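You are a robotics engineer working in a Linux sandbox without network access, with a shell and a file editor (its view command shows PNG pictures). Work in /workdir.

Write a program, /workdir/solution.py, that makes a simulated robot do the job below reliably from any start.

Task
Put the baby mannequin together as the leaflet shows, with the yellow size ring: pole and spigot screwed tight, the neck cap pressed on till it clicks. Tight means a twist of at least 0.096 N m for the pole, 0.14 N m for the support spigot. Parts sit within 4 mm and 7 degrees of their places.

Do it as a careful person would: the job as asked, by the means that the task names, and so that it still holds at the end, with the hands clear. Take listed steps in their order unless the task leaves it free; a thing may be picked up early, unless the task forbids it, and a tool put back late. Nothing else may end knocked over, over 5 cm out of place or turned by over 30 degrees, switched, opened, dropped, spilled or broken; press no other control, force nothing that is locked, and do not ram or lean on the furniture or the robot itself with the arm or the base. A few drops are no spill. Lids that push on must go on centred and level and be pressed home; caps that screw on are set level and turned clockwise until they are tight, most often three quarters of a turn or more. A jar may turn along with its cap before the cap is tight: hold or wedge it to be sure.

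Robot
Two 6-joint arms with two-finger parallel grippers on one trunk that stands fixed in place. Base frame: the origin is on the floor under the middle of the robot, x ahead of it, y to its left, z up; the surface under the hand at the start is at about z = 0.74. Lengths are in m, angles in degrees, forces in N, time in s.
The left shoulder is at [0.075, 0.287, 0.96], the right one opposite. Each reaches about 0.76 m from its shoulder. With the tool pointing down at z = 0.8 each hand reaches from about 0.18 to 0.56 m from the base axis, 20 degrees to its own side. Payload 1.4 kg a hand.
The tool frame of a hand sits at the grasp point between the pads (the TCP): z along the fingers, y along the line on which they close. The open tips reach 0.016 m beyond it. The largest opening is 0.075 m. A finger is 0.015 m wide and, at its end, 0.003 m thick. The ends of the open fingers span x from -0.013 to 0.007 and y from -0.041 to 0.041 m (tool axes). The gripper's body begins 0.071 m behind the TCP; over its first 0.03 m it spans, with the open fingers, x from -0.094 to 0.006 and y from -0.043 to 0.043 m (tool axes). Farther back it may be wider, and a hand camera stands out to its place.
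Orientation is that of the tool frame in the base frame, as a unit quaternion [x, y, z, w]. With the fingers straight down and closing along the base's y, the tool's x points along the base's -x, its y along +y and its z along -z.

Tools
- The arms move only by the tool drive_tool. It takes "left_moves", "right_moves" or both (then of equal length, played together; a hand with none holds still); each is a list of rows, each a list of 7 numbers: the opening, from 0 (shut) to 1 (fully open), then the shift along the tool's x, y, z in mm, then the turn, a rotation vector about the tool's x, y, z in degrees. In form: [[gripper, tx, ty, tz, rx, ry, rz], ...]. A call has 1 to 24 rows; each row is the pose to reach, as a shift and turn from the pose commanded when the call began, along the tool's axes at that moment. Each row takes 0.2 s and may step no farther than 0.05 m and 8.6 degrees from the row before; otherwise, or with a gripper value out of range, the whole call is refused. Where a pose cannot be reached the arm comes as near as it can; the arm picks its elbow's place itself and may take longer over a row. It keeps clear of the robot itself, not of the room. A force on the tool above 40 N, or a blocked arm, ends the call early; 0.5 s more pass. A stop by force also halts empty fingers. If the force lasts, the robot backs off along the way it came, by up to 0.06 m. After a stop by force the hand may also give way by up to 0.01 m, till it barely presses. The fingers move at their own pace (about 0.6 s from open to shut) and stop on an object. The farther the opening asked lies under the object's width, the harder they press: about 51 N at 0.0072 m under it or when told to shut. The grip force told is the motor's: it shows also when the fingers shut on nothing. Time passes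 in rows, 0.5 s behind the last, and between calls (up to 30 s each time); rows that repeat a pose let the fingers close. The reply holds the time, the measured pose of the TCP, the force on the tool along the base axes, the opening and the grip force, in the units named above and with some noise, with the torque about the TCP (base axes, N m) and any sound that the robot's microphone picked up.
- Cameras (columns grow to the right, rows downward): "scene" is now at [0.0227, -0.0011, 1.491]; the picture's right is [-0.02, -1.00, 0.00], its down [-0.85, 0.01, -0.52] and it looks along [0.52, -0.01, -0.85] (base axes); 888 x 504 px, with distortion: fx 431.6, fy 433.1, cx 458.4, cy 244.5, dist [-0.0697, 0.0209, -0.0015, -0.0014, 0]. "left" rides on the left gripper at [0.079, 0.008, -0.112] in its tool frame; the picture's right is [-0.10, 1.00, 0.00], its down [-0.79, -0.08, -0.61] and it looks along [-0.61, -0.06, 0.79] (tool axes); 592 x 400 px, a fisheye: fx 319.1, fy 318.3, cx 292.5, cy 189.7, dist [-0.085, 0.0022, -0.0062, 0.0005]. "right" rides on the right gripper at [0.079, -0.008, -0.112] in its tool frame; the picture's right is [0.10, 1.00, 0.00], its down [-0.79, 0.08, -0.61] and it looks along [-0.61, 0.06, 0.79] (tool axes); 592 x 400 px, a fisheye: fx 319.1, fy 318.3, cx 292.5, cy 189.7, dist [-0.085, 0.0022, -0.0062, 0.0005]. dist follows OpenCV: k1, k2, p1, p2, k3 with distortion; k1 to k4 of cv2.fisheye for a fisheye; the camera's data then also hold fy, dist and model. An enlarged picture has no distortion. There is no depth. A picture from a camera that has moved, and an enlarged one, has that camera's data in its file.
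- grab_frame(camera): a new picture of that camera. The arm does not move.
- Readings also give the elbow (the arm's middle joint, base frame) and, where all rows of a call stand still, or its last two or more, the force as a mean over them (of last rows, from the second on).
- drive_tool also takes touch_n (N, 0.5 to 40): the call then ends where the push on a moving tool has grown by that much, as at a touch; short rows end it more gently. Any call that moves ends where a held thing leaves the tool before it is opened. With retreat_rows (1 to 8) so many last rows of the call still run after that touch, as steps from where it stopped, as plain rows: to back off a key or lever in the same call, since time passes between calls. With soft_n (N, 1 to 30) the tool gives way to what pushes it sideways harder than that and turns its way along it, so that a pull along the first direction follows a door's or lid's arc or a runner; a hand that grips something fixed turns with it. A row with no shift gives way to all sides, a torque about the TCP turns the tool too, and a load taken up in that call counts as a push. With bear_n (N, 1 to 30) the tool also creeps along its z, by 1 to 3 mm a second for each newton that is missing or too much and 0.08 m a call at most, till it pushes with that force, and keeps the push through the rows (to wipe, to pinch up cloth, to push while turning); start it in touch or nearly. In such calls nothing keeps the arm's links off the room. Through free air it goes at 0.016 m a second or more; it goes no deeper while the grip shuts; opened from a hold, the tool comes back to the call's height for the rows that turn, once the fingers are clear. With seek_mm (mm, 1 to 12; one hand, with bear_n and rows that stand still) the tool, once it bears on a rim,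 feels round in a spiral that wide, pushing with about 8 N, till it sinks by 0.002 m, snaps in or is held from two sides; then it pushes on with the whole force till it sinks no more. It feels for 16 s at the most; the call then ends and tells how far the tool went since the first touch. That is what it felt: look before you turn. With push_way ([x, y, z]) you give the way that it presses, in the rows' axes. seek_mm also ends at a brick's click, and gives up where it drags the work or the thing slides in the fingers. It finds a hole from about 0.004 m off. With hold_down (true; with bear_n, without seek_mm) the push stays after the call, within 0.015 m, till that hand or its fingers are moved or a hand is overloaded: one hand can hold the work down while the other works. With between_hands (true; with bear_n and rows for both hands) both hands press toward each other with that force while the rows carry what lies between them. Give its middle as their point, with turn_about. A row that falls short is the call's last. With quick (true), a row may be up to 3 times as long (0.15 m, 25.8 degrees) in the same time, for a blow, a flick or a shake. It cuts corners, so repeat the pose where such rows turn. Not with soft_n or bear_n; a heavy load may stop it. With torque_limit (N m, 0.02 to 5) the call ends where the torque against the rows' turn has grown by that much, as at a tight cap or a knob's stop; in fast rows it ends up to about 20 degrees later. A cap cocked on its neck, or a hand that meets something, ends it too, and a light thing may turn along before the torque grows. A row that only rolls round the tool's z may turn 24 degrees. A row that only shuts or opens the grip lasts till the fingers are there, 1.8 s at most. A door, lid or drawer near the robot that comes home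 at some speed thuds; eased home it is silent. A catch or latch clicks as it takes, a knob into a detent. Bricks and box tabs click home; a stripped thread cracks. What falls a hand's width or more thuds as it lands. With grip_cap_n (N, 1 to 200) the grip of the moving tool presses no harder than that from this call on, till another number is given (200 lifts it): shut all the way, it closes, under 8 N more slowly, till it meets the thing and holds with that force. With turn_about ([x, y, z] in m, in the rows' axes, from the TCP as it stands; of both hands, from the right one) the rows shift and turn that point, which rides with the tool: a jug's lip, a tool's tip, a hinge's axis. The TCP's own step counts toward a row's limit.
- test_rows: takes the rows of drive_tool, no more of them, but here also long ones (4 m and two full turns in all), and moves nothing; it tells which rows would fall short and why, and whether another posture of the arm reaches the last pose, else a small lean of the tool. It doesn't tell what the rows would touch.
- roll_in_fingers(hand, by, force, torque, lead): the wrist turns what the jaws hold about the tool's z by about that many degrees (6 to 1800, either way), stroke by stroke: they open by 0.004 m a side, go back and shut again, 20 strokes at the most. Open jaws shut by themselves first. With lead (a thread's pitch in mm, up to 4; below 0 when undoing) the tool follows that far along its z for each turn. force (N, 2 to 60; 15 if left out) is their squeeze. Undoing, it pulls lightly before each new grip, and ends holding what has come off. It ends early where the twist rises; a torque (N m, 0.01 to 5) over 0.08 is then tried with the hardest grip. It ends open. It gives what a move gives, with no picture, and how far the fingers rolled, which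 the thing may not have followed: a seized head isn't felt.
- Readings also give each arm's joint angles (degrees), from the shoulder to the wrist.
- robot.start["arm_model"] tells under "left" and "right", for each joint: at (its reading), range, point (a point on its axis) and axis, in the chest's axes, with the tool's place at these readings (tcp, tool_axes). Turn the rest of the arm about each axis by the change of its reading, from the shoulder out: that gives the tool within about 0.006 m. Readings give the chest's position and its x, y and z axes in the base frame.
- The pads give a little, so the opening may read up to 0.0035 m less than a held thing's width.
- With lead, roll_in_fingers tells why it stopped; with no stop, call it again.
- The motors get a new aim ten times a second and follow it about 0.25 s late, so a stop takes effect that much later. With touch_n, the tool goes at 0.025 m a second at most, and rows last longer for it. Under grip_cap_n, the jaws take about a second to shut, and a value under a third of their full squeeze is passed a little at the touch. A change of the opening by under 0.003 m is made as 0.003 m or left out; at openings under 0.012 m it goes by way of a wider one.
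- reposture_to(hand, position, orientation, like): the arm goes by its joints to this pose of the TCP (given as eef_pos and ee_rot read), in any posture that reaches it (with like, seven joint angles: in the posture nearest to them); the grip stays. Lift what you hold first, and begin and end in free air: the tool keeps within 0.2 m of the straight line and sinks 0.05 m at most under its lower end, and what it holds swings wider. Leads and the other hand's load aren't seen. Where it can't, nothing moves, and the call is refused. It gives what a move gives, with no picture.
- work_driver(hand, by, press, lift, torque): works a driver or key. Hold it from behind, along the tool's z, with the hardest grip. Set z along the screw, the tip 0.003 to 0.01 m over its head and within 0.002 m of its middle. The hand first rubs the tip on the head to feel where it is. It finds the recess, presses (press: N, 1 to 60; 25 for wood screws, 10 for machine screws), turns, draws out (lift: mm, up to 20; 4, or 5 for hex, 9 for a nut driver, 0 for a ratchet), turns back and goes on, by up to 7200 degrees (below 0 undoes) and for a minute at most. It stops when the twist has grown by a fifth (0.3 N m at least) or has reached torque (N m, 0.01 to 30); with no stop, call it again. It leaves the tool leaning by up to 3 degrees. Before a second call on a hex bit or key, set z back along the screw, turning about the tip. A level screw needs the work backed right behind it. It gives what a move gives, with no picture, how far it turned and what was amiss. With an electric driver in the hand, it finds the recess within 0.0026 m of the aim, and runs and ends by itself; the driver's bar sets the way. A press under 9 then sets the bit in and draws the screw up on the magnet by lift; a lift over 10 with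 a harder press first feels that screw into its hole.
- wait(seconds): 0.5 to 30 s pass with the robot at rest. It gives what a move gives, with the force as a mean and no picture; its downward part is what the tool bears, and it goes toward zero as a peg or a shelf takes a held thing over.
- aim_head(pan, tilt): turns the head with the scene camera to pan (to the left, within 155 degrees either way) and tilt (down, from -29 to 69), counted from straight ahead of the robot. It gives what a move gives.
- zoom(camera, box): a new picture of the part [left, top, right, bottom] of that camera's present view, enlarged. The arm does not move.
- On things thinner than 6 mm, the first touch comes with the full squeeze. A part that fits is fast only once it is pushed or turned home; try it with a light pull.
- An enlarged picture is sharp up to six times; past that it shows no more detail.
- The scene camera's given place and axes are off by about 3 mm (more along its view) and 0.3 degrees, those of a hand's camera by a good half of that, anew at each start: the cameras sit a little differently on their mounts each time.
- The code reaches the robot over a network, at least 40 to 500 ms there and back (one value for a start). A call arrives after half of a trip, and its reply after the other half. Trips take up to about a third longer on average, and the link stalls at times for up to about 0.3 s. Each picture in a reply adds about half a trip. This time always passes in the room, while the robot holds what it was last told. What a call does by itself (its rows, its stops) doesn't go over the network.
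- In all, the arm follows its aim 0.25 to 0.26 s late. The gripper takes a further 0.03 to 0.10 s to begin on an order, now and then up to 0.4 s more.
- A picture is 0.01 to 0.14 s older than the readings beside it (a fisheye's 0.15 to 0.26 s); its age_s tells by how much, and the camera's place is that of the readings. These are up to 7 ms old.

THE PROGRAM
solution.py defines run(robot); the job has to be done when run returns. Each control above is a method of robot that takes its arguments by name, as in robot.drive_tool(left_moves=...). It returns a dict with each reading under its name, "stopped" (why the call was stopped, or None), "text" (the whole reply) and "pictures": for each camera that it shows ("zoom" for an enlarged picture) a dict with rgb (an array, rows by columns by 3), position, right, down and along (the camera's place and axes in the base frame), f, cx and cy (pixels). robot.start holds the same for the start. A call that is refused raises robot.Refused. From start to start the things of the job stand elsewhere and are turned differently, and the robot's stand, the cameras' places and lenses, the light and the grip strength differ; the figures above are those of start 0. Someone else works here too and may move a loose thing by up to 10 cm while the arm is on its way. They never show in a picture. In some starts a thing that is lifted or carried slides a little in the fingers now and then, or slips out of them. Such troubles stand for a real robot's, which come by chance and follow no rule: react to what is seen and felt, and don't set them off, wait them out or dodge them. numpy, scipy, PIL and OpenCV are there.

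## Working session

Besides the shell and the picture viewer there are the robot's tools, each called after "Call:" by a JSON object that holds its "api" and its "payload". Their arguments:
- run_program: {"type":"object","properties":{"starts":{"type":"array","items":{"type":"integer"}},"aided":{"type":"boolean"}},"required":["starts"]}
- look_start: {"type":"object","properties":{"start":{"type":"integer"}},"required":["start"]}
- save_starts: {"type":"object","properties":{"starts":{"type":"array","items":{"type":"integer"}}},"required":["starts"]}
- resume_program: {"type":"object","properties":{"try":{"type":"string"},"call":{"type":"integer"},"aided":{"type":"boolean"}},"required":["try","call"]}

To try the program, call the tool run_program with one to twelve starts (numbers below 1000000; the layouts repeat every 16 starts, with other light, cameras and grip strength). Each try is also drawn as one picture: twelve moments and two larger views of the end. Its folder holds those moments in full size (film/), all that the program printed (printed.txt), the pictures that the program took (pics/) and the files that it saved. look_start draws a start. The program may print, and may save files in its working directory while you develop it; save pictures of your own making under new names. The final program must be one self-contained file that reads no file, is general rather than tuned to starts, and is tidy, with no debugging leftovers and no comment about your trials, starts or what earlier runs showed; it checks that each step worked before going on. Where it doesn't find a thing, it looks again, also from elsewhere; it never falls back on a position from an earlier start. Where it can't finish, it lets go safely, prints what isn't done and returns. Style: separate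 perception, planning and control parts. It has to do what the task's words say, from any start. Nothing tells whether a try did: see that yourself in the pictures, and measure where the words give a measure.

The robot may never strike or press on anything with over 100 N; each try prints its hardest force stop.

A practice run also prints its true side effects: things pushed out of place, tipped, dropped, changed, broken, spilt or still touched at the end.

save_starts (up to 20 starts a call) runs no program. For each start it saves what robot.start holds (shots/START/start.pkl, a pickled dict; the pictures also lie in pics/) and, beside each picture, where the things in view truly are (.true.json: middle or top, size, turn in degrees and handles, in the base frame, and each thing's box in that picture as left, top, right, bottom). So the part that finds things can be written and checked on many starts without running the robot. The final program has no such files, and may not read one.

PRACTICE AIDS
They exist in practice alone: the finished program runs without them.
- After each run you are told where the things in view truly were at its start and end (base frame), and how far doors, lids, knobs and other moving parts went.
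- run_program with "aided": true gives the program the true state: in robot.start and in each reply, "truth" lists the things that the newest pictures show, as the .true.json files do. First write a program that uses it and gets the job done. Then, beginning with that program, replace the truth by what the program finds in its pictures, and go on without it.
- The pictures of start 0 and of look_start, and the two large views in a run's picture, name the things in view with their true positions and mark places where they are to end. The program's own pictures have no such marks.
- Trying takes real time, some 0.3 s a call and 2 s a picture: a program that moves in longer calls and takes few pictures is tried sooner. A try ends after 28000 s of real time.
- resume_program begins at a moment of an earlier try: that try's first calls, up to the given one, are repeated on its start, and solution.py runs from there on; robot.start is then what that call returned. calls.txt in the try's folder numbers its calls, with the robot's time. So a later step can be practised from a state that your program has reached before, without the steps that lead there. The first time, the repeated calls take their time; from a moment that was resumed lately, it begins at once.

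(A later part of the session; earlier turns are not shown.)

```bash
cd /workdir; cat src/40_kin.py src/45_hand.py
```

```text
# ======================================================================================
# Planning: the arm's linkage
# ======================================================================================

def rotations(axis, angles):
    """Rotation matrices about one axis, for an array of angles."""
    K = np.cross(np.eye(3), axis)
    angles = np.asarray(angles)[..., None, None]
    return np.eye(3) + np.sin(angles) * K + (1 - np.cos(angles)) * (K @ K)


def poses(R, p):
    T = np.zeros(np.broadcast_shapes(R.shape[:-2], np.shape(p)[:-1]) + (4, 4))
    T[..., :3, :3], T[..., :3, 3], T[..., 3, 3] = R, p, 1
    return T


def leaning(azimuth, tilt):
    """The tool's axes when it points down, tipped by tilt toward azimuth, its camera behind."""
    return rotations(UP, azimuth) @ rotations(EY, -np.asarray(tilt)) @ np.diag([-1.0, 1, -1])


class Linkage:
    """The six joints of one arm, about its shoulder. Works on single postures and on arrays."""
    POINTS = np.array([(0, 0, 0), (20, 0, 0), (20, 0, 264), (-40, 0, 509), (-40, 0, 583), (-40, 0, 583)]) * MM
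    TCP = np.array([44, 0, 166.3]) * MM

    def __init__(self, side, ranges):
        self.side = side
        self.low, self.high = np.radians(np.delete(np.array(ranges), 2, 0)).T
        self.axes = np.array([-side * UP, EY, EY, EY, -side * EX, EY])
        self.rest = np.array([[1.0, 0, 0], [0, 0, -side], [0, side, 0]])
        self.tool = pose(self.rest, self.POINTS[5] + self.rest @ self.TCP)

    def frames(self, q):
        """How each of the six links has moved from its place at all angles zero."""
        q, T, links = np.asarray(q), np.eye(4), []
        for i, (point, axis) in enumerate(zip(self.POINTS, self.axes)):
            R = rotations(axis, q[..., i])
            T = T @ poses(R, point - R @ point)
            links.append(T)
        return links

    def forward(self, q):
        return self.frames(q)[5] @ self.tool

    def jacobian(self, q):
        links = self.frames(q)
        tcp = (links[5] @ self.tool)[:3, 3]
        axes = np.array([T[:3, :3] @ axis for T, axis in zip(links, self.axes)])
        points = np.array([apply(T, point) for T, point in zip(links, self.POINTS)])
        return np.r_[np.cross(axes, tcp - points).T, axes.T]

    def inverse(self, T):
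        """The posture with the elbow up; not a number where the pose is out of reach."""
        R = T[..., :3, :3]
        wrist = T[..., :3, 3] - R @ self.TCP
        azimuth = np.arctan2(wrist[..., 1], wrist[..., 0])
        M = rotations(UP, -azimuth) @ R @ self.rest.T
        s = -self.side
        pitch = np.arctan2(M[..., 0, 1] * s, M[..., 2, 1] * s) % (2 * np.pi)
        roll = np.arctan2(M[..., 1, 0] * s, -M[..., 1, 2] * s)
        (_, shoulder, elbow, knuckle, centre, _) = self.POINTS
        upper, fore, last = norm(elbow - shoulder), norm(knuckle - elbow), norm(centre - knuckle)
        x = np.hypot(wrist[..., 0], wrist[..., 1]) - shoulder[0] - last * np.sin(pitch)
        z = wrist[..., 2] - last * np.cos(pitch)
        c = (x * x + z * z - upper ** 2 - fore ** 2) / (2 * upper * fore)
        bend = np.arccos(np.where(np.abs(c) <= 1, c, np.nan))
        lift = np.arctan2(x, z) - np.arctan2(fore * np.sin(bend), upper + fore * c)
        bend = bend + angle(knuckle - elbow, UP)
        return np.stack([s * azimuth, lift, bend, pitch - lift - bend,
                         np.arccos(np.clip(M[..., 1, 1], -1, 1)), roll], -1)

    def margin(self, q):
        """How far a posture is from the joints' ends and from the stretched arm."""
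        ends = np.minimum(q - self.low, self.high - q).min(-1)
        return np.nan_to_num(np.minimum(ends, (q[..., 2] - 24 * DEG) / 2), nan=-1.0)

    def weight(self, q):
        """Roughly the torque that gravity puts on each joint."""
        links = self.frames(q)
        masses = [(1, (20, 0, 130), 1.4), (2, (-20, 0, 390), 1.0), (3, (-40, 0, 565), 0.8),
                  (5, (-40, -81 * self.side, 583), 0.6)]
        torques = np.zeros(6)
        for link, centre, mass in masses:
            centre = apply(links[link], np.array(centre) * MM)
            for j in range(link + 1):
                lever = centre - apply(links[j], self.POINTS[j])
                torques[j] += np.cross(lever, -9.81 * mass * UP) @ links[j][:3, :3] @ self.axes[j]
        return torques

# ======================================================================================
# Perception: where a hand truly is
# ======================================================================================

def balls(*rows):
    return np.array(rows, float).reshape(-1, 4) * MM


def chain_of_balls(a, b, radius, count):
    return balls(*[(*p, radius) for p in np.linspace(a, b, count)])


# Balls (x, y, z, radius) that cover the links, the gripper's body and one finger.
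LINK_BALLS = {1: chain_of_balls((20, 0, 100), (20, 0, 264), 48, 4),
              2: chain_of_balls((-40, 0, 290), (-40, 0, 509), 42, 7),
              3: balls((-40, 0, 545, 38), (-40, 0, 583, 38), (-70, 0, 583, 38), (-100, 0, 583, 38))}
PALM_BALLS = np.r_[balls(*[(x, y, -88, 19) for x in (-77, -44, -11) for y in (-27, 0, 27)]),
                   balls((-44, 0, -115, 36), (-44, 0, -145, 36), (83, 0, -117, 22)),
                   chain_of_balls((0, 0, -130), (55, 0, -125), 14, 4)]
FINGER_BALLS = np.concatenate([chain_of_balls((low + r, r, z), (6.5 - r, r, z), r, count)
                               for z, low, r, count in ((14, -5, 1.8, 3), (9, -9.5, 2, 4), (3, -14, 2.3, 4),
                                                        (-4, -19, 2.7, 4), (-12, -25, 3.4, 4),
                                                        (-22, -32, 4.5, 4), (-33, -40, 6, 4),
                                                        (-46, -56, 8.5, 4), (-62, -94, 12, 5))])
FINGERS = {side: finger(side) for side in (1, -1)}
PALM = Shape(box(BLACK, (-94, 12), (-62, 62), (-100, -55)),
             rod(BLACK, [(38, -200), (38, -100)], sides=12, at=shift(EX * -44 * MM)))
CAMERA = Shape(box(BLACK, (62, 96), (-24, 24), (-130, -94)), box(BLACK, (-10, 62), (-14, 14), (-142, -114)))
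LINKS = {1: Shape(rod(OTHER, [(50, 0), (50, 310)], sides=10, at=shift(EX * 20 * MM))),
         2: Shape(rod(OTHER, [(46, 250), (46, 550)], sides=10, at=shift(EX * -40 * MM))),
         3: Shape(box(OTHER, (-130, 0), (-40, 40), (509, 622)))}
OPEN = 0.075


def tool_balls(opening):
    side = FINGER_BALLS + (0, min(opening, OPEN) / 2, 0, 0)
    return np.r_[PALM_BALLS, side, side * (1, -1, 1, 1)]


class Hand:
    """An arm's readings, and a running estimate of how the true arm differs from them.

    The differences are: an offset of each joint, a shift and turn of the shoulder, the joints'
    give under weight, their backlash, a shift of the tool, and a rest that fades with travel.
    """
    OFFSET, SHOULDER, GIVE, LASH, TOOL, REST = (slice(6 * i, 6 * i + 6) for i in range(6))
    USUAL = np.r_[0, 0.008, -0.005, 0.045, 0, 0, 0.011, 0, -0.003, 0, -0.018, 0,
                  0, 0.001, 0.001, 0.011, 0.011, 0, -0.0023, -0.0015, 0, -0.0013, -0.002, -0.0015,
                  np.zeros(12)]
    SPREAD = np.r_[0.015, 0.018, 0.02, 0.035, 0.035, 0.04, 0.008, 0.005, 0.005, 0.005, 0.008, 0.004,
                   1e-6, 0.001, 0.002, 0.008, 0.008, 1e-6, [0.001] * 6,
                   [0.0007] * 3, [0.003] * 3, [0.001] * 3, [0.003] * 3]

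    def __init__(self, name, start):
        self.name, self.side = name, 1 if name == "left" else -1
        self.linkage = Linkage(self.side, start["arm_model"][name]["range"])
        self.shoulder = shift(np.round(start["chest position"], 3) + (0.06, 0.3 * self.side, 0))
        self.errors, self.covariance = self.USUAL.copy(), np.diag(self.SPREAD ** 2)
        self.q, self.lash, self.load = None, np.zeros(6), None
        self.tool = Frame(np.eye(4))
        self.fingers = [Body("finger", FINGERS[side], np.eye(4), self.tool) for side in (1, -1)]
        self.palm = Body("palm", PALM, np.eye(4), self.tool)
        self.camera = Body("camera", CAMERA, np.eye(4), self.tool)
        self.links = {i: Body("link", shape, np.eye(4)) for i, shape in LINKS.items()}
        self.read(start)
        self.mount = inv(self.told(self.q)) @ View.told(start["pictures"][name])

    def told(self, q):
        """The tool's pose as the motors give it."""
        return self.shoulder @ self.linkage.forward(q)

    def read(self, reply):
        """Takes in a reply, merging its joint angles and its tool pose."""
        q = np.radians(np.delete(reply[self.name + "_joint angles"], 2))
        T, J = self.told(q), self.linkage.jacobian(q)
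        R = Rotation.from_quat(reply[self.name + "_ee_rot"]).as_matrix()
        miss = np.r_[reply[self.name + "_eef_pos"] - T[:3, 3], rotvec(R @ T[:3, :3].T)]
        weights = np.repeat([0.12 * MM, 0.06 * DEG], 3) ** -2.0
        q += np.linalg.solve((J.T * weights) @ J + np.eye(6) / (0.06 * DEG) ** 2, J.T @ (weights * miss))
        if self.q is not None:
            step = q - self.q
            self.lash = np.clip(self.lash + step / (0.15 * DEG), -1, 1)
            fade = np.ones(len(self.errors))
            fade[self.REST] = np.exp(-max(np.abs(step).max() - 0.1 * DEG, 0) / 0.5)
            self.errors *= fade
            self.covariance = self.covariance * np.outer(fade, fade) + np.diag((1 - fade ** 2) * self.SPREAD ** 2)
        self.q, self.width = q, reply[self.name + "_width"]
        self.squeeze = reply[self.name + "_finger_force"]
        self.force = np.array(reply.get(self.name + "_mean force", reply[self.name + "_force"]))
        self._place()

    def _place(self):
        self.tool.T = self.true(self.q)
        for body, side in zip(self.fingers, (1, -1)):
            body.T = shift(EY * side * self.width / 2)
        frames = self.linkage.frames(self.actual())
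        for i, body in self.links.items():
            body.T = self.base() @ frames[i]

    def bodies(self):
        return [*self.fingers, self.palm, self.camera, *self.links.values()]

    def base(self):
        return self.shoulder @ untwist(self.errors[self.SHOULDER])

    def bias(self, q):
        """The true joint angles less the read ones."""
        e = self.errors
        return e[self.OFFSET] + e[self.GIVE] * self.torque(q) + e[self.LASH] * self.lash

    def torque(self, q):
        return self.linkage.weight(q) + self.load_torque(q)

    def load_torque(self, q):
        """What the weight of the thing held puts on the joints."""
        if self.load is None:
            return np.zeros(6)
        lever = self.linkage.forward(q)[:3, :3] @ apply(self.load.T, self.load.shape.centre)
        weight = -9.81 * MASSES[self.load.name] * UP
        return self.linkage.jacobian(q).T @ np.r_[weight, np.cross(lever, weight)]

    def jacobian(self, point):
        """How a point of the tool shifts, and how the tool turns, with each joint."""
        J = np.kron(np.eye(2), self.base()[:3, :3]) @ self.linkage.jacobian(self.actual())
        J[:3] += np.cross(J[3:].T, self.tool.T[:3, :3] @ np.asarray(point, float)).T
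        return J

    def true(self, q):
        e = self.errors
        return self.base() @ self.linkage.forward(q + self.bias(q)) @ untwist(e[self.TOOL] + e[self.REST])

    def rough(self, T):
        """The true joint angles for true tool poses."""
        return self.linkage.inverse(inv(self.base()) @ T)

    def solve(self, T):
        """The readings at which the tool truly has this pose."""
        e = self.errors
        actual = self.rough(T @ inv(untwist(e[self.TOOL] + e[self.REST])))
        if self.margin(actual) < -0.5 * DEG:
            raise Trouble("a pose is out of reach")
        return actual - self.bias(actual - self.bias(actual))

    def margin(self, actual):
        return self.linkage.margin(actual - self.errors[self.OFFSET])

    def _sensitivity(self):
        """How the tool's pose, along its own axes, depends on the differences."""
        actual, base = self.actual(), np.eye(6)
        T = self.linkage.forward(actual)
        J = self.linkage.jacobian(actual)
        base[:3, 3:] = np.cross(np.eye(3), T[:3, 3]).T
        into_tool = np.kron(np.eye(2), T[:3, :3].T)
        return np.c_[into_tool @ np.c_[J, base, J * self.torque(self.q), J * self.lash], np.eye(6), np.eye(6)]

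    def prior(self):
        G = self._sensitivity()
        return Prior(self.tool, G @ self.covariance @ G.T + np.diag(np.repeat([0.2 * MM, 0.04 * DEG], 3) ** 2))

    def learn(self, prior, spread):
        """Takes in the pose, and its covariance, that a fit has given the tool."""
        gain = self.covariance @ self._sensitivity().T @ prior.information
        self.errors = self.errors + gain @ prior.miss()
        self.covariance = self.covariance - gain @ (np.linalg.inv(prior.information) - spread) @ gain.T
        self._place()

    def doubt(self):
        """How far off the estimate of the grasp point may be."""
        G = self._sensitivity()[:3]
        return np.sqrt(np.trace(G @ self.covariance @ G.T))

    def actual(self):
        return self.q + self.bias(self.q)

    def balls(self, actual, on_tool):
        """The centres of the balls that cover the arm at true joint angles, and their radii."""
        frames = self.linkage.frames(actual)
        sets = [(frames[i], b) for i, b in LINK_BALLS.items()] + [(frames[5] @ self.linkage.tool, on_tool)]
        centres = [b[:, :3] @ np.swapaxes(T[..., :3, :3], -1, -2) + T[..., None, :3, 3] for T, b in sets]
        return apply(self.base(), np.concatenate(centres, -2)), np.concatenate([b[:, 3] for _, b in sets])
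```

```bash
cd /workdir; cat src/46_find.py src/47_cell.py
```

```text
# ======================================================================================
# Perception: finding the things
# ======================================================================================

# For each material, the range of warmth, brightness and greenness in which it shows, the table's being zero.
LOOKS = np.array([[(-0.15, 0.14), (-1.3, 0.6), (-0.1, 0.1)], [(0.41, 0.68), (-0.8, 0.9), (-0.04, 0.12)],
                  [(0.93, 1.8), (-1.2, 0.5), (-0.12, 0.14)], [(0.7, 2.6), (-1.2, 0.8), (0.17, 0.9)],
                  [(-1.2, -0.21), (-1.6, 0.2), (-0.25, 0.02)], [(0.7, 1.0), (-0.7, 0.6), (-0.04, 0.15)],
                  [(0.15, 0.42), (-3, -0.15), (-0.08, 0.05)], [(0.14, 0.41), (-1.3, 1.2), (-0.06, 0.05)],
                  [(0.27, 0.48), (-0.3, 0.9), (-0.05, 0.05)], [(9, 9), (9, 9), (9, 9)]], np.float32)
BLUR = np.array([0.07, 0.25, 0.04], np.float32)
# How far glare widens these ranges downward and upward.
GLARE = np.array([(0.2, 0, 0), (0, 0, 0.1)], np.float32)
# How well a spot counts as explained by each material, whatever it looks like.
CREDIT = np.array([0, 0.4, 0.4, 0.4, 0.4, 0.4, 0.4, 0.6, 0.9, 0.75])
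# The least that a pose stays in doubt.
FLOOR = np.diag(np.repeat([0.3 * MM, 0.3 * DEG], 3) ** 2)


def disc(cells):
    return cv2.getStructuringElement(cv2.MORPH_ELLIPSE, (int(cells) | 1,) * 2)


class Table:
    """A map of the table's top: how far in from its edge each spot is, and where clutter lies."""
    CELL, SIZE, CORNER = 0.004, (350, 500), np.array([0.0, -1.0])

    def __init__(self, view):
        spots = np.moveaxis(np.indices(self.SIZE), 0, -1) * self.CELL + self.CORNER
        self.points = np.dstack([spots, np.full(self.SIZE, TABLE_Z)])
        tones = view.sample(view.project(self.points))[..., :3]
        middle = (np.abs(spots - (0.55, 0)) < (0.2, 0.45)).all(-1)
        plain = (np.abs(tones - np.median(tones[middle], 0)) < (0.13, 0.7, 0.06)).all(-1).astype(np.uint8)
        _, patches, sizes, _ = cv2.connectedComponentsWithStats(cv2.morphologyEx(plain, cv2.MORPH_OPEN, disc(7)))
        large = (patches > 0) & (sizes[patches, cv2.CC_STAT_AREA] * self.CELL ** 2 > 0.008)
        top = cv2.fillConvexPoly(np.zeros_like(plain), cv2.convexHull(cv2.findNonZero(large.astype(np.uint8))), 1)
        self.inside = self.CELL * np.subtract(*(cv2.distanceTransform(m, cv2.DIST_L2, 5) for m in (top, 1 - top)))
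        self.clutter = np.zeros(self.SIZE, bool)

    def index(self, points):
        cells = ((points[..., :2] - self.CORNER) / self.CELL).round().astype(int)
        return tuple(np.moveaxis(cells.clip(0, np.array(self.SIZE) - 1), -1, 0))

    def mark_clutter(self, evidence):
        """Takes for clutter the unknown patches in a view that are wider than any small part."""
        spots, shown = evidence.spots(self.points)
        strange = shown & np.isinf(evidence.depth[spots]) & (evidence.likeness[spots, TABLE] < 0.4)
        cores = cv2.erode((strange | (self.inside < 0.01)).astype(np.uint8), disc(0.1 / self.CELL))
        self.clutter = cv2.dilate(cores & (self.inside > 0.02), disc(0.13 / self.CELL)) > 0

    def relief(self, bodies, highest=0.02):
        """The height of the table and of the things on it, as far as these are flat."""
        heights = np.full(self.SIZE, TABLE_Z)
        for body in bodies:
            if body.name in FLAT or highest > 0.02:
                points = apply(body.world(), cloud(body.shape))
                points = points[points[:, 2] < TABLE_Z + highest]
                np.maximum.at(heights, self.index(points), points[:, 2])
        return heights

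    def unknown_heights(self):
        """How high things of unknown shape may reach: on the clutter and beside the table."""
        beside = (self.inside < 0.02) & (self.points[..., 0] > self.points[self.inside > 0, 0].min() + 0.09)
        return np.where(beside & (self.inside < -0.01), TABLE_Z + 0.12, (self.clutter | beside) * (TABLE_Z + 0.04))

    def spare(self, bodies):
        """How far each spot is from these things, from the clutter and from the edge."""
        free = (self.relief(bodies, 1.0) == TABLE_Z) & ~self.clutter
        return np.minimum(self.CELL * cv2.distanceTransform(free.astype(np.uint8), cv2.DIST_L2, 5), self.inside + 0.01)

    def hideouts(self, search):
        """Points of the table where a thing may lie that a search has not found."""
        unknown = (self.inside > 0.01) & ~self.clutter & (self.relief(search.known, 1.0) == TABLE_Z)
        for evidence in search.evidence:
            spots, shown = evidence.spots(self.points)
            unknown &= ~(shown & np.isinf(evidence.depth[spots]) & (evidence.likeness[spots, TABLE] > 0.6))
        unknown = cv2.erode((unknown & (self.points[..., 0] < 0.78)).astype(np.uint8), disc(3)) > 0
        return self.points[unknown] + UP * 0.01


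class Evidence:
    """What each spot of a view looks like, and how well the things known so far explain it."""

    def __init__(self, view, table, known):
        self.view, self.eye, self.step = view, view.eye(), max(2, int(view.f[0] / 450))
        self.size = view.size // self.step
        whole = view.tones[:self.size[1] * self.step, :self.size[0] * self.step]
        tones = cv2.resize(whole, self.size.tolist(), interpolation=cv2.INTER_AREA).reshape(-1, 4)
        pixels = np.indices(self.size[::-1])[::-1].reshape(2, -1).T * self.step + (self.step - 1) / 2
        self.rays = view.rays(pixels)
        self.ground = self.eye + self.rays * ((TABLE_Z - self.eye[2]) / np.minimum(self.rays[:, 2:], -1e-3))
        cells = table.index(self.ground)
        self.on_table = (table.inside[cells] > 0.006) & ~table.clutter[cells] & view.shows(pixels)
        self.depth, self.material = np.full(len(pixels), np.inf), np.where(self.on_table, TABLE, OTHER)
        for body in view.screens + list(known):
            self.add(body)
        bare = tones[self.material == TABLE, :3] if (self.material == TABLE).any() else tones[:, :3]
        glare, tones = tones[:, 3:], tones[:, :3] - np.median(bare, 0)
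        self.likeness = np.stack([(np.minimum(tones - low + glare * GLARE[0], high - tones + glare * GLARE[1])
                                   / BLUR + 0.5).clip(0, 1).prod(1) for low, high in LOOKS.transpose(0, 2, 1)], 1)

    def add(self, body):
        back = inv(body.world())
        depth, face = body.shape.cast(apply(back, self.eye), self.rays @ back[:3, :3].T)
        nearer = depth < self.depth
        self.depth[nearer], self.material[nearer] = depth[nearer], body.shape.material[face[nearer]]

    def spots(self, points):
        pixels = self.view.project(points)
        shown = self.view.shows(pixels, self.step)
        column, row = np.moveaxis((pixels * shown[..., None] + 0.5).astype(int) // self.step, -1, 0)
        return row * self.size[0] + column, shown

    def surplus(self, spots, material):
        """How much better a material would explain these spots than what is thought to be there."""
        present = self.material[spots]
        return self.likeness[spots, material] - np.maximum(self.likeness[spots, present], CREDIT[present])

    def weigh(self, points, areas, material):
        """For each set of points, the area by which they explain the view better, and the area that shows."""
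        (spots, shown), depth = self.spots(points), norm(points - self.eye)
        areas = (((self.eye - points) * areas).sum(-1) / depth).clip(0) * (shown & (depth < self.depth[spots]))
        return (areas * self.surplus(spots, material)).sum(1), areas.sum(1)


@functools.cache
def sample_of(shape, count=220):
    """Points on the outside of a shape, their areas as vectors, and their materials; the shape shows an area of 1."""
    points, faces = shape.surface(count)
    seen = np.zeros(count, bool)
    for way in unit(np.array(list(itertools.product((-1, 0.1, 1), repeat=3)))):
        eye = shape.centre + way
        seen |= shape.cast(eye, unit(points - eye))[0] > norm(points - eye) - 1e-4
    return points[seen], shape.normals[faces[seen]] * 4 / seen.sum(), shape.material[faces[seen]]


class Search:
    """Looks in some views for things that the known ones do not explain."""

    def __init__(self, views, table, known):
        self.views, self.table, self.known = views, table, list(known)
        self.evidence = [Evidence(view, table, known) for view in views]
        self.random = np.random.default_rng(len(views))

    def weigh(self, shape, T):
        points, areas, material = sample_of(shape)
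        points, areas = (a @ np.swapaxes(T[:, :3, :3], 1, 2) for a in (points, areas))
        return np.sum([e.weigh(points + T[:, None, :3, 3], areas, material) for e in self.evidence], 0)

    def _settle(self, shape, R, middles, relief, eyes):
        """Poses with these axes that slide along their lines of sight till they rest on something."""
        spokes = (sample_of(shape)[0] - shape.centre) @ np.swapaxes(R, 1, 2)
        for _ in range(2):
            points = middles[:, None] + spokes
            clearance = (points[..., 2] - relief[self.table.index(points)]).min(1)
            middles = middles - (middles - eyes) * (clearance / (middles - eyes)[:, 2])[:, None]
        return poses(R, middles - R @ shape.centre)

    def _seeds(self, shape, count):
        """Points at table level, and the eyes that see the shape's main colour there."""
        material, rows = np.bincount(shape.material, shape.areas).argmax(), []
        for e in self.evidence:
            spots = np.flatnonzero(e.on_table & (e.ground[:, 0] < 0.95))
            spots = spots[e.surplus(spots, material) > 0.45]
            rows.append(np.c_[e.ground[spots], np.tile(e.eye, (len(spots), 1))])
        rows = np.concatenate(rows)
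        return np.hsplit(self.random.choice(rows, count) if len(rows) else rows, 2)

    def _likelihood(self, name, T):
        """How likely a thing is to rest in these poses: the lower, the likelier, and on the table only."""
        middles = T[:, :3, :3] @ SHAPES[name].centre + T[:, :3, 3]
        raised = (middles[:, 2] - apply(RESTS[name][0], SHAPES[name].centre)[2]).clip(0) / SHAPES[name].radius
        return (self.table.inside[self.table.index(middles)] > -0.008) / (1 + 0.25 * raised)

    @staticmethod
    def _distinct(name, T, worth, count, apart):
        """The best poses, but none that differs little from a better one, and not all at one place."""
        shape, ways, R = SHAPES[name], SYMMETRY.get(name, 0), T[:, :3, :3]
        facing = R[:, :, 0] if ways == 1 else (R[:, :, 0, None] * R[:, None, :, 0]).reshape(-1, 9) * (ways > 0)
        marks = np.c_[(R @ shape.centre + T[:, :3, 3]) / shape.radius, R[:, :, 2], facing]
        worth, keep = worth.copy(), []
        while worth.max() > 0 and len(keep) < count:
            keep.append(worth.argmax())
            gaps = marks - marks[keep[-1]]
            worth *= (norm(gaps) > apart) * np.where(norm(gaps[:, :3]) < 1.5, 1 - 1.2 / count, 1)
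        return keep

    def guesses(self, name, tilted):
        """The poses that explain the most: as the thing usually rests, or tilted anyhow."""
        shape, random = SHAPES[name], self.random
        relief = cv2.erode(self.table.relief(self.known), disc(3))
        middles, eyes = self._seeds(shape, 3000 if tilted else 1500)
        middles = middles + random.normal(0, 0.5 * shape.radius, middles.shape) * random.random((len(middles), 1)) * (1, 1, 0)
        rests = random.choice(np.array(RESTS[name])[:, :3, :3], len(middles))
        R = rotations(UP, random.uniform(0, 2 * np.pi, len(middles))) @ rests
        if tilted and len(R):
            R[::2] = Rotation.random(len(R[::2]), random).as_matrix()
        T, worth = np.zeros((0, 4, 4)), np.zeros(0)
        for size, count in zip(np.geomspace(1, 0.05, 20), np.geomspace(200, 30, 20)):
            if not len(R):
                return []
            tries = self._settle(shape, R, middles, relief, eyes)
            T, worth = np.r_[T, tries], np.r_[worth, self.weigh(shape, tries)[0] * self._likelihood(name, tries)]
            keep = self._distinct(name, T, worth, count, (0.2 if tilted else 0.03) + size / 2)
            T, worth, eyes, copies = T[keep], worth[keep], self.evidence[0].eye, np.repeat(T[keep], 6, 0)
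            turns = random.normal(0, 0.4 * size, (len(copies), 3)) * (tilted, tilted, 1)
            R = rotations(EX, turns[:, 0]) @ rotations(EY, turns[:, 1]) @ rotations(UP, turns[:, 2]) @ copies[:, :3, :3]
            middles = copies[:, :3, :3] @ shape.centre + copies[:, :3, 3]
            middles[:, :2] += random.normal(0, 0.3 * size * shape.radius, (len(R), 2))
        keep = self._distinct(name, T, worth, *((12, 0.5) if tilted else (6, 0.06)))
        return [T[k] for k in keep if worth[k] > 0.4 * worth.max()]

    def judge(self, name, T, tilted):
        """Fits a guess to the edges: how good it then is, and the thing."""
        body = Body(name, SHAPES[name], T)
        if tilted:
            body.loosen((4, 4, 2), 8)
        else:
            body.T[2, 3] = TABLE_Z
            body.loosen((8, 8, 0.2), (0.1, 0.1, 10))
        fit = Fit(self.views, [body], [Prior(body, body.spread)], self.known, max(4 * MM, 0.12 * body.shape.radius), 70)
        body.spread = fit.spread_of(body) + FLOOR
        gain, shown = self.weigh(body.shape, body.T[None])[:, 0] + 1e-9
        body.marks = fit.support()[0], gain / shown, shown
        sure = fit.support()[0] * (gain > 0.2 * shown) * (gain > (0.3 * min(len(self.views), 3) if tilted else 0.06))
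        return sure ** 2 * gain / shown ** 0.5 * self._likelihood(name, body.T[None])[0], sure, gain, body

    def gather(self, names, least=0.55):
        """Finds a thing for each name, the surest first, and gives the names that are left."""
        names, anyhow = list(names), False
        while names:
            offers, left = [], len(names)
            for name in dict.fromkeys(names):
                tilted = anyhow or name in LYING
                offers += [self.judge(name, T, tilted) for T in self.guesses(name, tilted)]
            passed = set()
            for _, sure, gain, body in sorted(offers, key=lambda offer: -offer[0]):
                if sure > least and body.name in names and body.name not in passed:
                    passed.add(body.name)
                    if self.weigh(body.shape, body.T[None])[0, 0] > 0.75 * gain:
                        names.remove(body.name)
                        self.add(body)
            if len(names) == left and (anyhow or set(names) <= set(LYING)):
                break
            anyhow = len(names) == left
        return names

    def add(self, body):
        self.known.append(body)
        for evidence in self.evidence:
            evidence.add(body)

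# ======================================================================================
# Perception: keeping track of the hands and the things
# ======================================================================================

class Cell:
    """The robot, its cameras, and what is known about the things before it."""

    WORKPLACE = np.array(list(itertools.product((0.24, 0.85), (-0.58, 0.7), (TABLE_Z, 0.88))))
    LARGE = ("hip", "waist", "chest", "foot", "holder", "board")
    SMALL = ("arm", "arm", "neck", "cap", "yellow", "blue", "cover", "spigot", "pole")

    def __init__(self, robot):
        self.robot = robot
        self.hands = [Hand(name, robot.start) for name in HANDS]
        self.things = []
        self.head = self.table = None
        self.lenses = {name: View(picture) for name, picture in robot.start["pictures"].items()}

    def call(self, control, **arguments):
        reply = getattr(self.robot, control)(**arguments)
        for hand in self.hands:
            hand.read(reply)
        return reply

    def named(self, name):
        return [body for body in self.things if body.name == name]

    def other(self, hand):
        return self.hands[1 - self.hands.index(hand)]

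    def holder_of(self, body):
        return next((hand for hand in self.hands if hand.tool in body.chain()), None)

    def view(self, hand=None, point=None, span=None):
        """A picture by a hand's camera or the head's; enlarged if a point and its span are given."""
        camera = hand.name if hand else "scene"
        lens = self.lenses[camera]
        lens.T, lens.parent = (hand.mount, hand.tool) if hand else (np.eye(4), self.head)
        if point is None:
            picture = self.robot.grab_frame(camera=camera)["pictures"][camera]
        else:
            half = np.clip(span / 2 * lens.f[0] / norm(point - lens.eye()), 42, 150)
            half = half * (np.ones(2) if hand else lens.size / lens.size[1])
            middle = np.clip(lens.project(point), half, lens.size - half)
            frame = np.r_[middle - half, middle + half].astype(int).tolist()
            picture = self.robot.zoom(camera=camera, box=frame)["pictures"]["zoom"]
        view = View(picture, lens.T, lens.parent)
        view.screens = [body for h in self.hands for body in h.bodies()
                        if not (h is hand and (body is h.camera or body.name == "link"))]
        return view

    def overview(self):
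        """A sharp view of the whole workplace by the head's camera."""
        view = self.view()
        pixels = view.project(self.WORKPLACE)
        size = (view.size * view.f[0] / 1500).astype(int)
        low, high = np.maximum(pixels.min(0), 0), np.minimum(pixels.max(0), view.size) - size
        corners = [np.linspace(a, b, int((b - a) / (0.85 * n)) + 2).astype(int) for a, b, n in zip(low, high, size)]
        view.sharpen(self.WORKPLACE, [self.robot.zoom(camera="scene", box=np.r_[c, c + size].tolist())["pictures"]["zoom"]
                                      for c in itertools.product(*corners)])
        return view

    def survey(self):
        """Maps the table, finds the things on it, and from their sizes how the head's camera sits."""
        self.head = Frame(View.told(self.robot.grab_frame(camera="scene")["pictures"]["scene"]))
        plain, view = self.view(), self.overview()
        self.table = Table(plain)
        search = Search([plain], self.table, [])
        search.gather(["leaflet"], 0.3)
        search = Search([view], self.table, search.known)
        search.gather(self.LARGE, 0.35)
        self.things = search.known
        marks = self.marks()
        for body in marks:
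            body.loosen((10, 10, 0.05), (0.02, 0.02, 3))
        priors = [Prior(self.head, np.r_[4 * MM, 4 * MM, 8 * MM, np.full(3, 0.35 * DEG)])]
        Fit([view], marks, priors + [Prior(b, b.spread) for b in marks], self.things, 4 * MM)
        for body in marks:
            body.loosen((0.5, 0.5, 0.2), (0.2, 0.2, 0.5))
        self.table.mark_clutter(Evidence(view, self.table, self.things))
        self.seek([view], self.SMALL)
        return view.freeze()

    def seek(self, views, names):
        """Finds things of these names, one for each, that the views show and that are not known yet."""
        search = Search(views, self.table, self.things)
        left = search.gather(names)
        self.things = search.known
        return left, self.table.hideouts(search)

    def marks(self):
        """The things that stand firm at well-known places."""
        return [b for b in self.things if b.name not in LYING + ("leaflet",)
                and not any(hand.tool in b.chain() for hand in self.hands)]

    def observe(self, views, loose=(), hands=(), reach=5 * MM, marks=None, count=150):
        """Fits the loose things and the hands to the views; the marks stay where they are."""
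        marks = [b for b in (self.things if marks is None else marks) if b not in loose]
        by_hand = [hand.prior() for hand in hands]
        priors = by_hand + [Prior(body, body.spread) for body in loose]
        fit = Fit(views, list(loose) + marks, priors, self.things, reach, count)
        for hand, prior in zip(hands, by_hand):
            hand.learn(prior, fit.spread_of(hand.tool))
        for body in loose:
            body.spread = fit.spread_of(body) + np.diag(np.repeat([0.3 * MM, 0.3 * DEG], 3) ** 2)
        return fit

    def locate(self, hand):
        """Finds where a hand truly is from its camera's view of the things."""
        view = self.view(hand)
        marks = self.marks()
        reach = float(np.clip(2.5 * hand.doubt(), 4 * MM, 40 * MM))
        prior = hand.prior()
        fit = Fit([view], marks, [prior], self.things, reach, 60)
        fit = Fit([view], marks, [prior], self.things, 3 * MM, 100)
        share, amount = fit.support()
        if share < 0.55 or amount < 60:
            hand.tool.T = prior.T
            return None
        hand.learn(prior, fit.spread_of(hand.tool))
        return view.freeze()

    def find_mount(self, hand):
        """Finds how the camera sits on the hand from its view of the fingers."""
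        view = self.view(hand)
        view.screens = [hand.palm]
        fit = Fit([view], hand.fingers, [Prior(view, np.repeat([1.7 * MM, 0.17 * DEG], 3))], (), 6 * MM, 200)
        if fit.support()[0] > 0.55:
            hand.mount = view.T
        return fit.support()[0] > 0.55
```

```bash
cd /workdir; cat src/50_room.py src/52_grasps.py src/53_joints.py
```

```text
# ======================================================================================
# Planning: clearance and paths
# ======================================================================================

def cover_balls(shape, T):
    """Balls that cover a shape's surface, in the frame where it has the pose T."""
    spacing = np.sqrt(shape.areas.sum() / 160)
    points = apply(T, cloud(shape, spacing))
    return np.c_[points, np.full(len(points), 0.3 * spacing)]


class Room:
    """What one arm has to keep clear of: the table, the things, the other arm and the stand."""
    FAR = 0.04
    STAND = np.array([0.16, 0.92])
    LEVERS = np.array([0.5, 0.5, 0.45, 0.25, 0.2, 0.15])

    def __init__(self, hand, table, bodies, other=None):
        self.hand, self.table, self.other = hand, table, other
        self.heights = table.unknown_heights()
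        points = [apply(b.world(), cloud(b.shape)) for b in bodies] + [np.zeros((1, 3))]
        self.tree = cKDTree(np.concatenate(points), balanced_tree=False)

    def gaps(self, actual, on_tool):
        """For each posture, the least gap to the table, and that to anything else."""
        centres, radii = self.hand.balls(actual, on_tool)
        x, y, z = np.moveaxis(centres, -1, 0)
        gaps = np.full(x.shape, self.FAR)
        for chosen in (radii < 0.015, radii >= 0.015):
            reach = self.FAR + radii[chosen].max()
            gaps[..., chosen] = self.tree.query(centres[..., chosen, :], distance_upper_bound=reach)[0]
        gaps = np.minimum(gaps, z - self.heights[self.table.index(centres)])
        stand = np.minimum(np.maximum(x - self.STAND[0], z - self.STAND[1]), np.hypot(x, y) - 0.12)
        stand[..., :len(LINK_BALLS[1])] = np.inf
        gaps = (np.minimum(gaps, stand) - radii).min(-1)
        if self.other is not None:
            big = radii > 0.008
            distance = norm(centres[..., big, None, :] - self.other[:, :3]) - radii[big, None] - self.other[:, 3]
            gaps = np.minimum(gaps, distance.min((-1, -2)))
        return (z - radii).min(-1) - TABLE_Z, np.minimum(gaps, self.FAR)

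    def gap(self, actual, on_tool):
        return np.minimum(*self.gaps(actual, on_tool))

    def route(self, start, goal, on_tool, upright=None, wanted=0.02):
        """True postures from start to goal that keep the wanted gap; upright is a tool axis."""
        hand, random = self.hand, np.random.default_rng(0)
        A, B = hand.base() @ hand.linkage.forward(np.array([start, goal]))
        ends = self.gap(np.array([start, goal]), on_tool) - 1.5 * MM

        def passable(a, b, wanted):
            way = np.linspace(a, b, int(self._length(a, b) / 0.012) + 2)
            need = np.minimum(wanted, np.minimum(ends[0] + 0.15 * self._length(way, start),
                                                 ends[1] + 0.15 * self._length(way, goal)))
            if upright is not None:
                rise = (hand.linkage.forward(way)[:, 2, :3] @ upright)
                if rise.min() < min(rise[0], rise[-1], np.cos(12 * DEG)) - 0.01:
                    return False
            return all((self.gap(way[k::3], on_tool) >= need[k::3]).all() for k in range(min(3, len(way))))

        if passable(start, goal, wanted):
            return [goal]
        nodes = np.array([start, goal])
        for count, share in ((400, 1.0), (1200, 0.7), (2500, 0.45)):
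            nodes = np.r_[nodes, self._stations(A, B, count, upright is None, random, on_tool, share * wanted)]
            lengths = cdist(nodes * self.LEVERS, nodes * self.LEVERS) + 0.04
            checked = set()
            for _ in range(250):
                before = dijkstra(lengths, indices=0, return_predecessors=True)[1]
                if before[1] < 0:
                    break
                path = [1]
                while path[-1]:
                    path.append(before[path[-1]])
                for a, b in zip(path, path[1:]):
                    if (a, b) not in checked and not passable(nodes[a], nodes[b], share * wanted):
                        lengths[a, b] = lengths[b, a] = np.inf
                        break
                    checked.add((a, b))
                else:
                    return list(nodes[path[-2::-1]])
        raise Trouble("found no free way for the arm")

    def _length(self, a, b):
        return norm((a - b) * self.LEVERS)

    def _stations(self, A, B, count, may_tip, random, on_tool, wanted):
        """Free postures scattered about the way between two poses."""
        t = random.uniform(-0.3, 1.3, count).clip(0, 1)
        near = random.choice([0.25, 0.6, 1.0], count)[:, None]
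        R = A[:3, :3] @ Rotation.from_rotvec(t[:, None] * rotvec(A[:3, :3].T @ B[:3, :3])).as_matrix()
        turns = random.normal(0, 0.4, (count, 3)) * near * (may_tip, may_tip, 1)
        p = A[:3, 3] + t[:, None] * (B - A)[:3, 3]
        p += near * random.uniform((-0.2, -0.15, -0.08), (0.08, 0.15, 0.3), (count, 3))
        actual = self.hand.rough(poses(Rotation.from_rotvec(turns).as_matrix() @ R, p))
        actual = actual[self.hand.margin(actual) > 3 * DEG][:count // 4]
        return actual[self.gap(actual, on_tool) > wanted] if len(actual) else actual

# ======================================================================================
# Planning: how the parts can lie and be held
# ======================================================================================

def spins(count):
    return poses(rotations(UP, np.arange(count) * 2 * np.pi / count), np.zeros(3))


class Grasps:
    """Tool poses in a part's frame, each with its width and cost, and the part's symmetry."""
    SPARE = 10 * MM
    BACKS = np.array([0, 0.015, 0.045])

    def __init__(self, name, symmetry, rows):
        tree = cKDTree(cloud(SHAPES[name]))

        def fits(T, width, _):
            tool = tool_balls(width + self.SPARE)
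            centres = apply(T, tool[:, :3] - self.BACKS[:, None, None] * UP)
            return (tree.query(centres, distance_upper_bound=0.04)[0] - tool[:, 3]).min() > MM

        self.T, self.width, self.cost = (np.array(column) for column in zip(*[r for r in rows if fits(*r)]))
        self.opening = np.minimum(self.width + self.SPARE, OPEN)
        self.spins = spins(symmetry)

    def including(self, T, width):
        """The same with one more grasp at the end."""
        more = copy.copy(self)
        more.T, more.width, more.cost = np.r_[self.T, [T]], np.r_[self.width, width], np.r_[self.cost, 0]
        more.opening = np.minimum(more.width + self.SPARE, OPEN)
        return more


def grasp(azimuth, tilt, point, beyond, width, cost, sideways=False, at=np.eye(4)):
    """The fingers lean so about a point of the part, and end so far below it or beside it (mm)."""
    R = leaning(azimuth * DEG, tilt * DEG)
    way = (np.sign(tilt) * heading(azimuth * DEG) if sideways else -UP) @ R
    depth = ((FINGER[-3:, 1:3] * way[0] + FINGER[-3:, :1] * way[2]).max() + way[0] - beyond) / way[2]
    T = at @ pose(R, np.array(point) * MM) @ shift((MM, 0, -np.clip(depth, 3, 14) * MM))
    return T, width * MM, cost


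def round_grasps(width, height, beyond, tilts, azimuths=(0,)):
    return [grasp(azimuth, tilt, (0, 0, height), beyond, width, (tilt / 60) ** 2)
            for azimuth in azimuths for tilt in tilts]


def side_grasps(width, height, sizes, cost=0.0):
    return [grasp(0, tilt, (0, 0, height), beyond, width, ((size - 45) / 60) ** 2 + cost + shallow, True)
            for size in sizes for tilt in (size, -size) for beyond, shallow in ((width / 2 - 2, 0), (4, 1))]


def rod_grasps(width, length, butt):
    """From the top or the side near the top end; else by the butt, or between the two ends."""
    across = [pose(rot(EX * way * np.pi / 2), UP * length / 2 * MM) for way in (1, -1)]
    return (round_grasps(width, 38, 12, (0, 15, 30))
            + side_grasps(width, 36, (45, 52, 60, 70, 80, 90, 100, 110, 120, 135))
            + side_grasps(butt, 12, (45, 60, 90, 120, 135), 1.0)
            + [(T @ shift((MM, 0, -depth * MM)), length * MM, 2.0 + depth / 20) for T in across for depth in (10, 12.5)])


def tenon_grasps(z):
    return [grasp(azimuth, tilt, (0, 0, z + 13), 9.5, width, (tilt / 70) ** 2)
            for azimuth, width in ((0, 28), (90, 50)) for tilt in range(-60, 61, 5)]


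def limb_grasps():
    rows = []
    for z, cost in ((10, 1), (-10, 0), (-40, 0), (-70, 0), (-92, 1)):
        x, a, b = (np.interp(z, LIMB[:, 3], column) for column in LIMB[:, :3].T)
        at = pose(rot(EY * -15 * DEG), (x * MM, 0, z * MM))
        rows += [grasp(roll, tilt, (0, 0, 0), beyond, 2 * np.hypot(a * np.sin(roll * DEG), b * np.cos(roll * DEG)),
                       ((size - 90) / 70) ** 2 + cost + shallow, True, at)
                 for roll in range(0, 360, 15) for size in range(36, 145, 18) for tilt in (size, -size)
                 for beyond, shallow in ((9, 0), (4, 1.5))]
    return rows


GRASPS = {name: Grasps(name, symmetry, rows) for name, symmetry, rows in (
    ("foot", 24, round_grasps(23.6, 19, 7, range(-30, 46, 15))),
    ("cover", 24, round_grasps(54, 7, 5.5, (-45, -30, -15, 0, 15, 30, 38, 45))),
    ("yellow", 24, round_grasps(34, 11, 7.5, (-45, -30, -15, 0, 15, 30, 38, 45))),
    ("pole", 24, rod_grasps(18, 66, 18)),
    ("spigot", 24, rod_grasps(20, 54, 26.8)),
    ("hip", 2, tenon_grasps(110.3)),
    ("waist", 2, tenon_grasps(70.3)),
    ("chest", 2, round_grasps(29.8, 127, 9, range(-60, 66, 5), range(0, 180, 15))),
    ("arm", 1, limb_grasps()),
    ("neck", 24, round_grasps(54, 22, 11, range(-60, 66, 5))),
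    ("cap", 24, round_grasps(24, 21, 8.5, range(-60, 66, 5))))}

# ======================================================================================
# Planning: how the parts go together
# ======================================================================================

class Joint:
    """A part goes straight down onto its host: heights in mm, in the host's frame.

    mouth is where the two first meet, lip the height of that spot on the part, seat the height
    of the part's origin when it is home, and bite how deep it must be to count as entered.
    """

    def __init__(self, host, mouth, seat, bite, within, lip=0.0, ways=0, force=4.0, aside=0.0, hook=(0, 0)):
        self.host, self.ways, self.force = host, ways, force
        self.tilt, self.offset = hook[0] * DEG, hook[1] * MM
        self.bite, self.within = bite * MM, within * MM
        self.lip = np.array([0, 0, lip]) * MM
        self.seat = shift(np.array([aside, 0, seat]) * MM)
        self.travel = (mouth - seat - lip) * MM


JOINTS = {
    "cover": Joint("foot", 22, 10, 4, 0.5, hook=(9, 1.8)),
    "pole": Joint("foot", 33, 27, 3, 0.4, force=2.5, hook=(9, 0.8)),
    "yellow": Joint("pole", 55, 0, 4, 0.5, force=1.5, hook=(10, 1.8)),
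    "spigot": Joint("pole", 66, 60, 3, 0.4, force=2.5, hook=(9, 0.8)),
    "hip": Joint("spigot", 54, -20, 7, 0.8, lip=40),
    "waist": Joint("hip", 134.3, 110.3, 7, 0.8, ways=2),
    "chest": Joint("waist", 94.3, 70.3, 7, 0.8, ways=2),
    "arm": Joint("chest", 85, 54, 3, 0.3, ways=2, aside=76.3, force=2),
    "neck": Joint("chest", 137, 115.3, 6.5, 0.7),
    "cap": Joint("neck", 43, 34, 2.5, 0.4),
}
ORDER = tuple(JOINTS)


def seats(name, host):
    """The poses in which a part is home on its host; the hip is to face the robot."""
    T = host.world() @ (spins(2) if name == "arm" else spins(1)) @ JOINTS[name].seat
    return poses(rot(UP * np.pi / 2), T[:, :3, 3]) if name == "hip" else T
```

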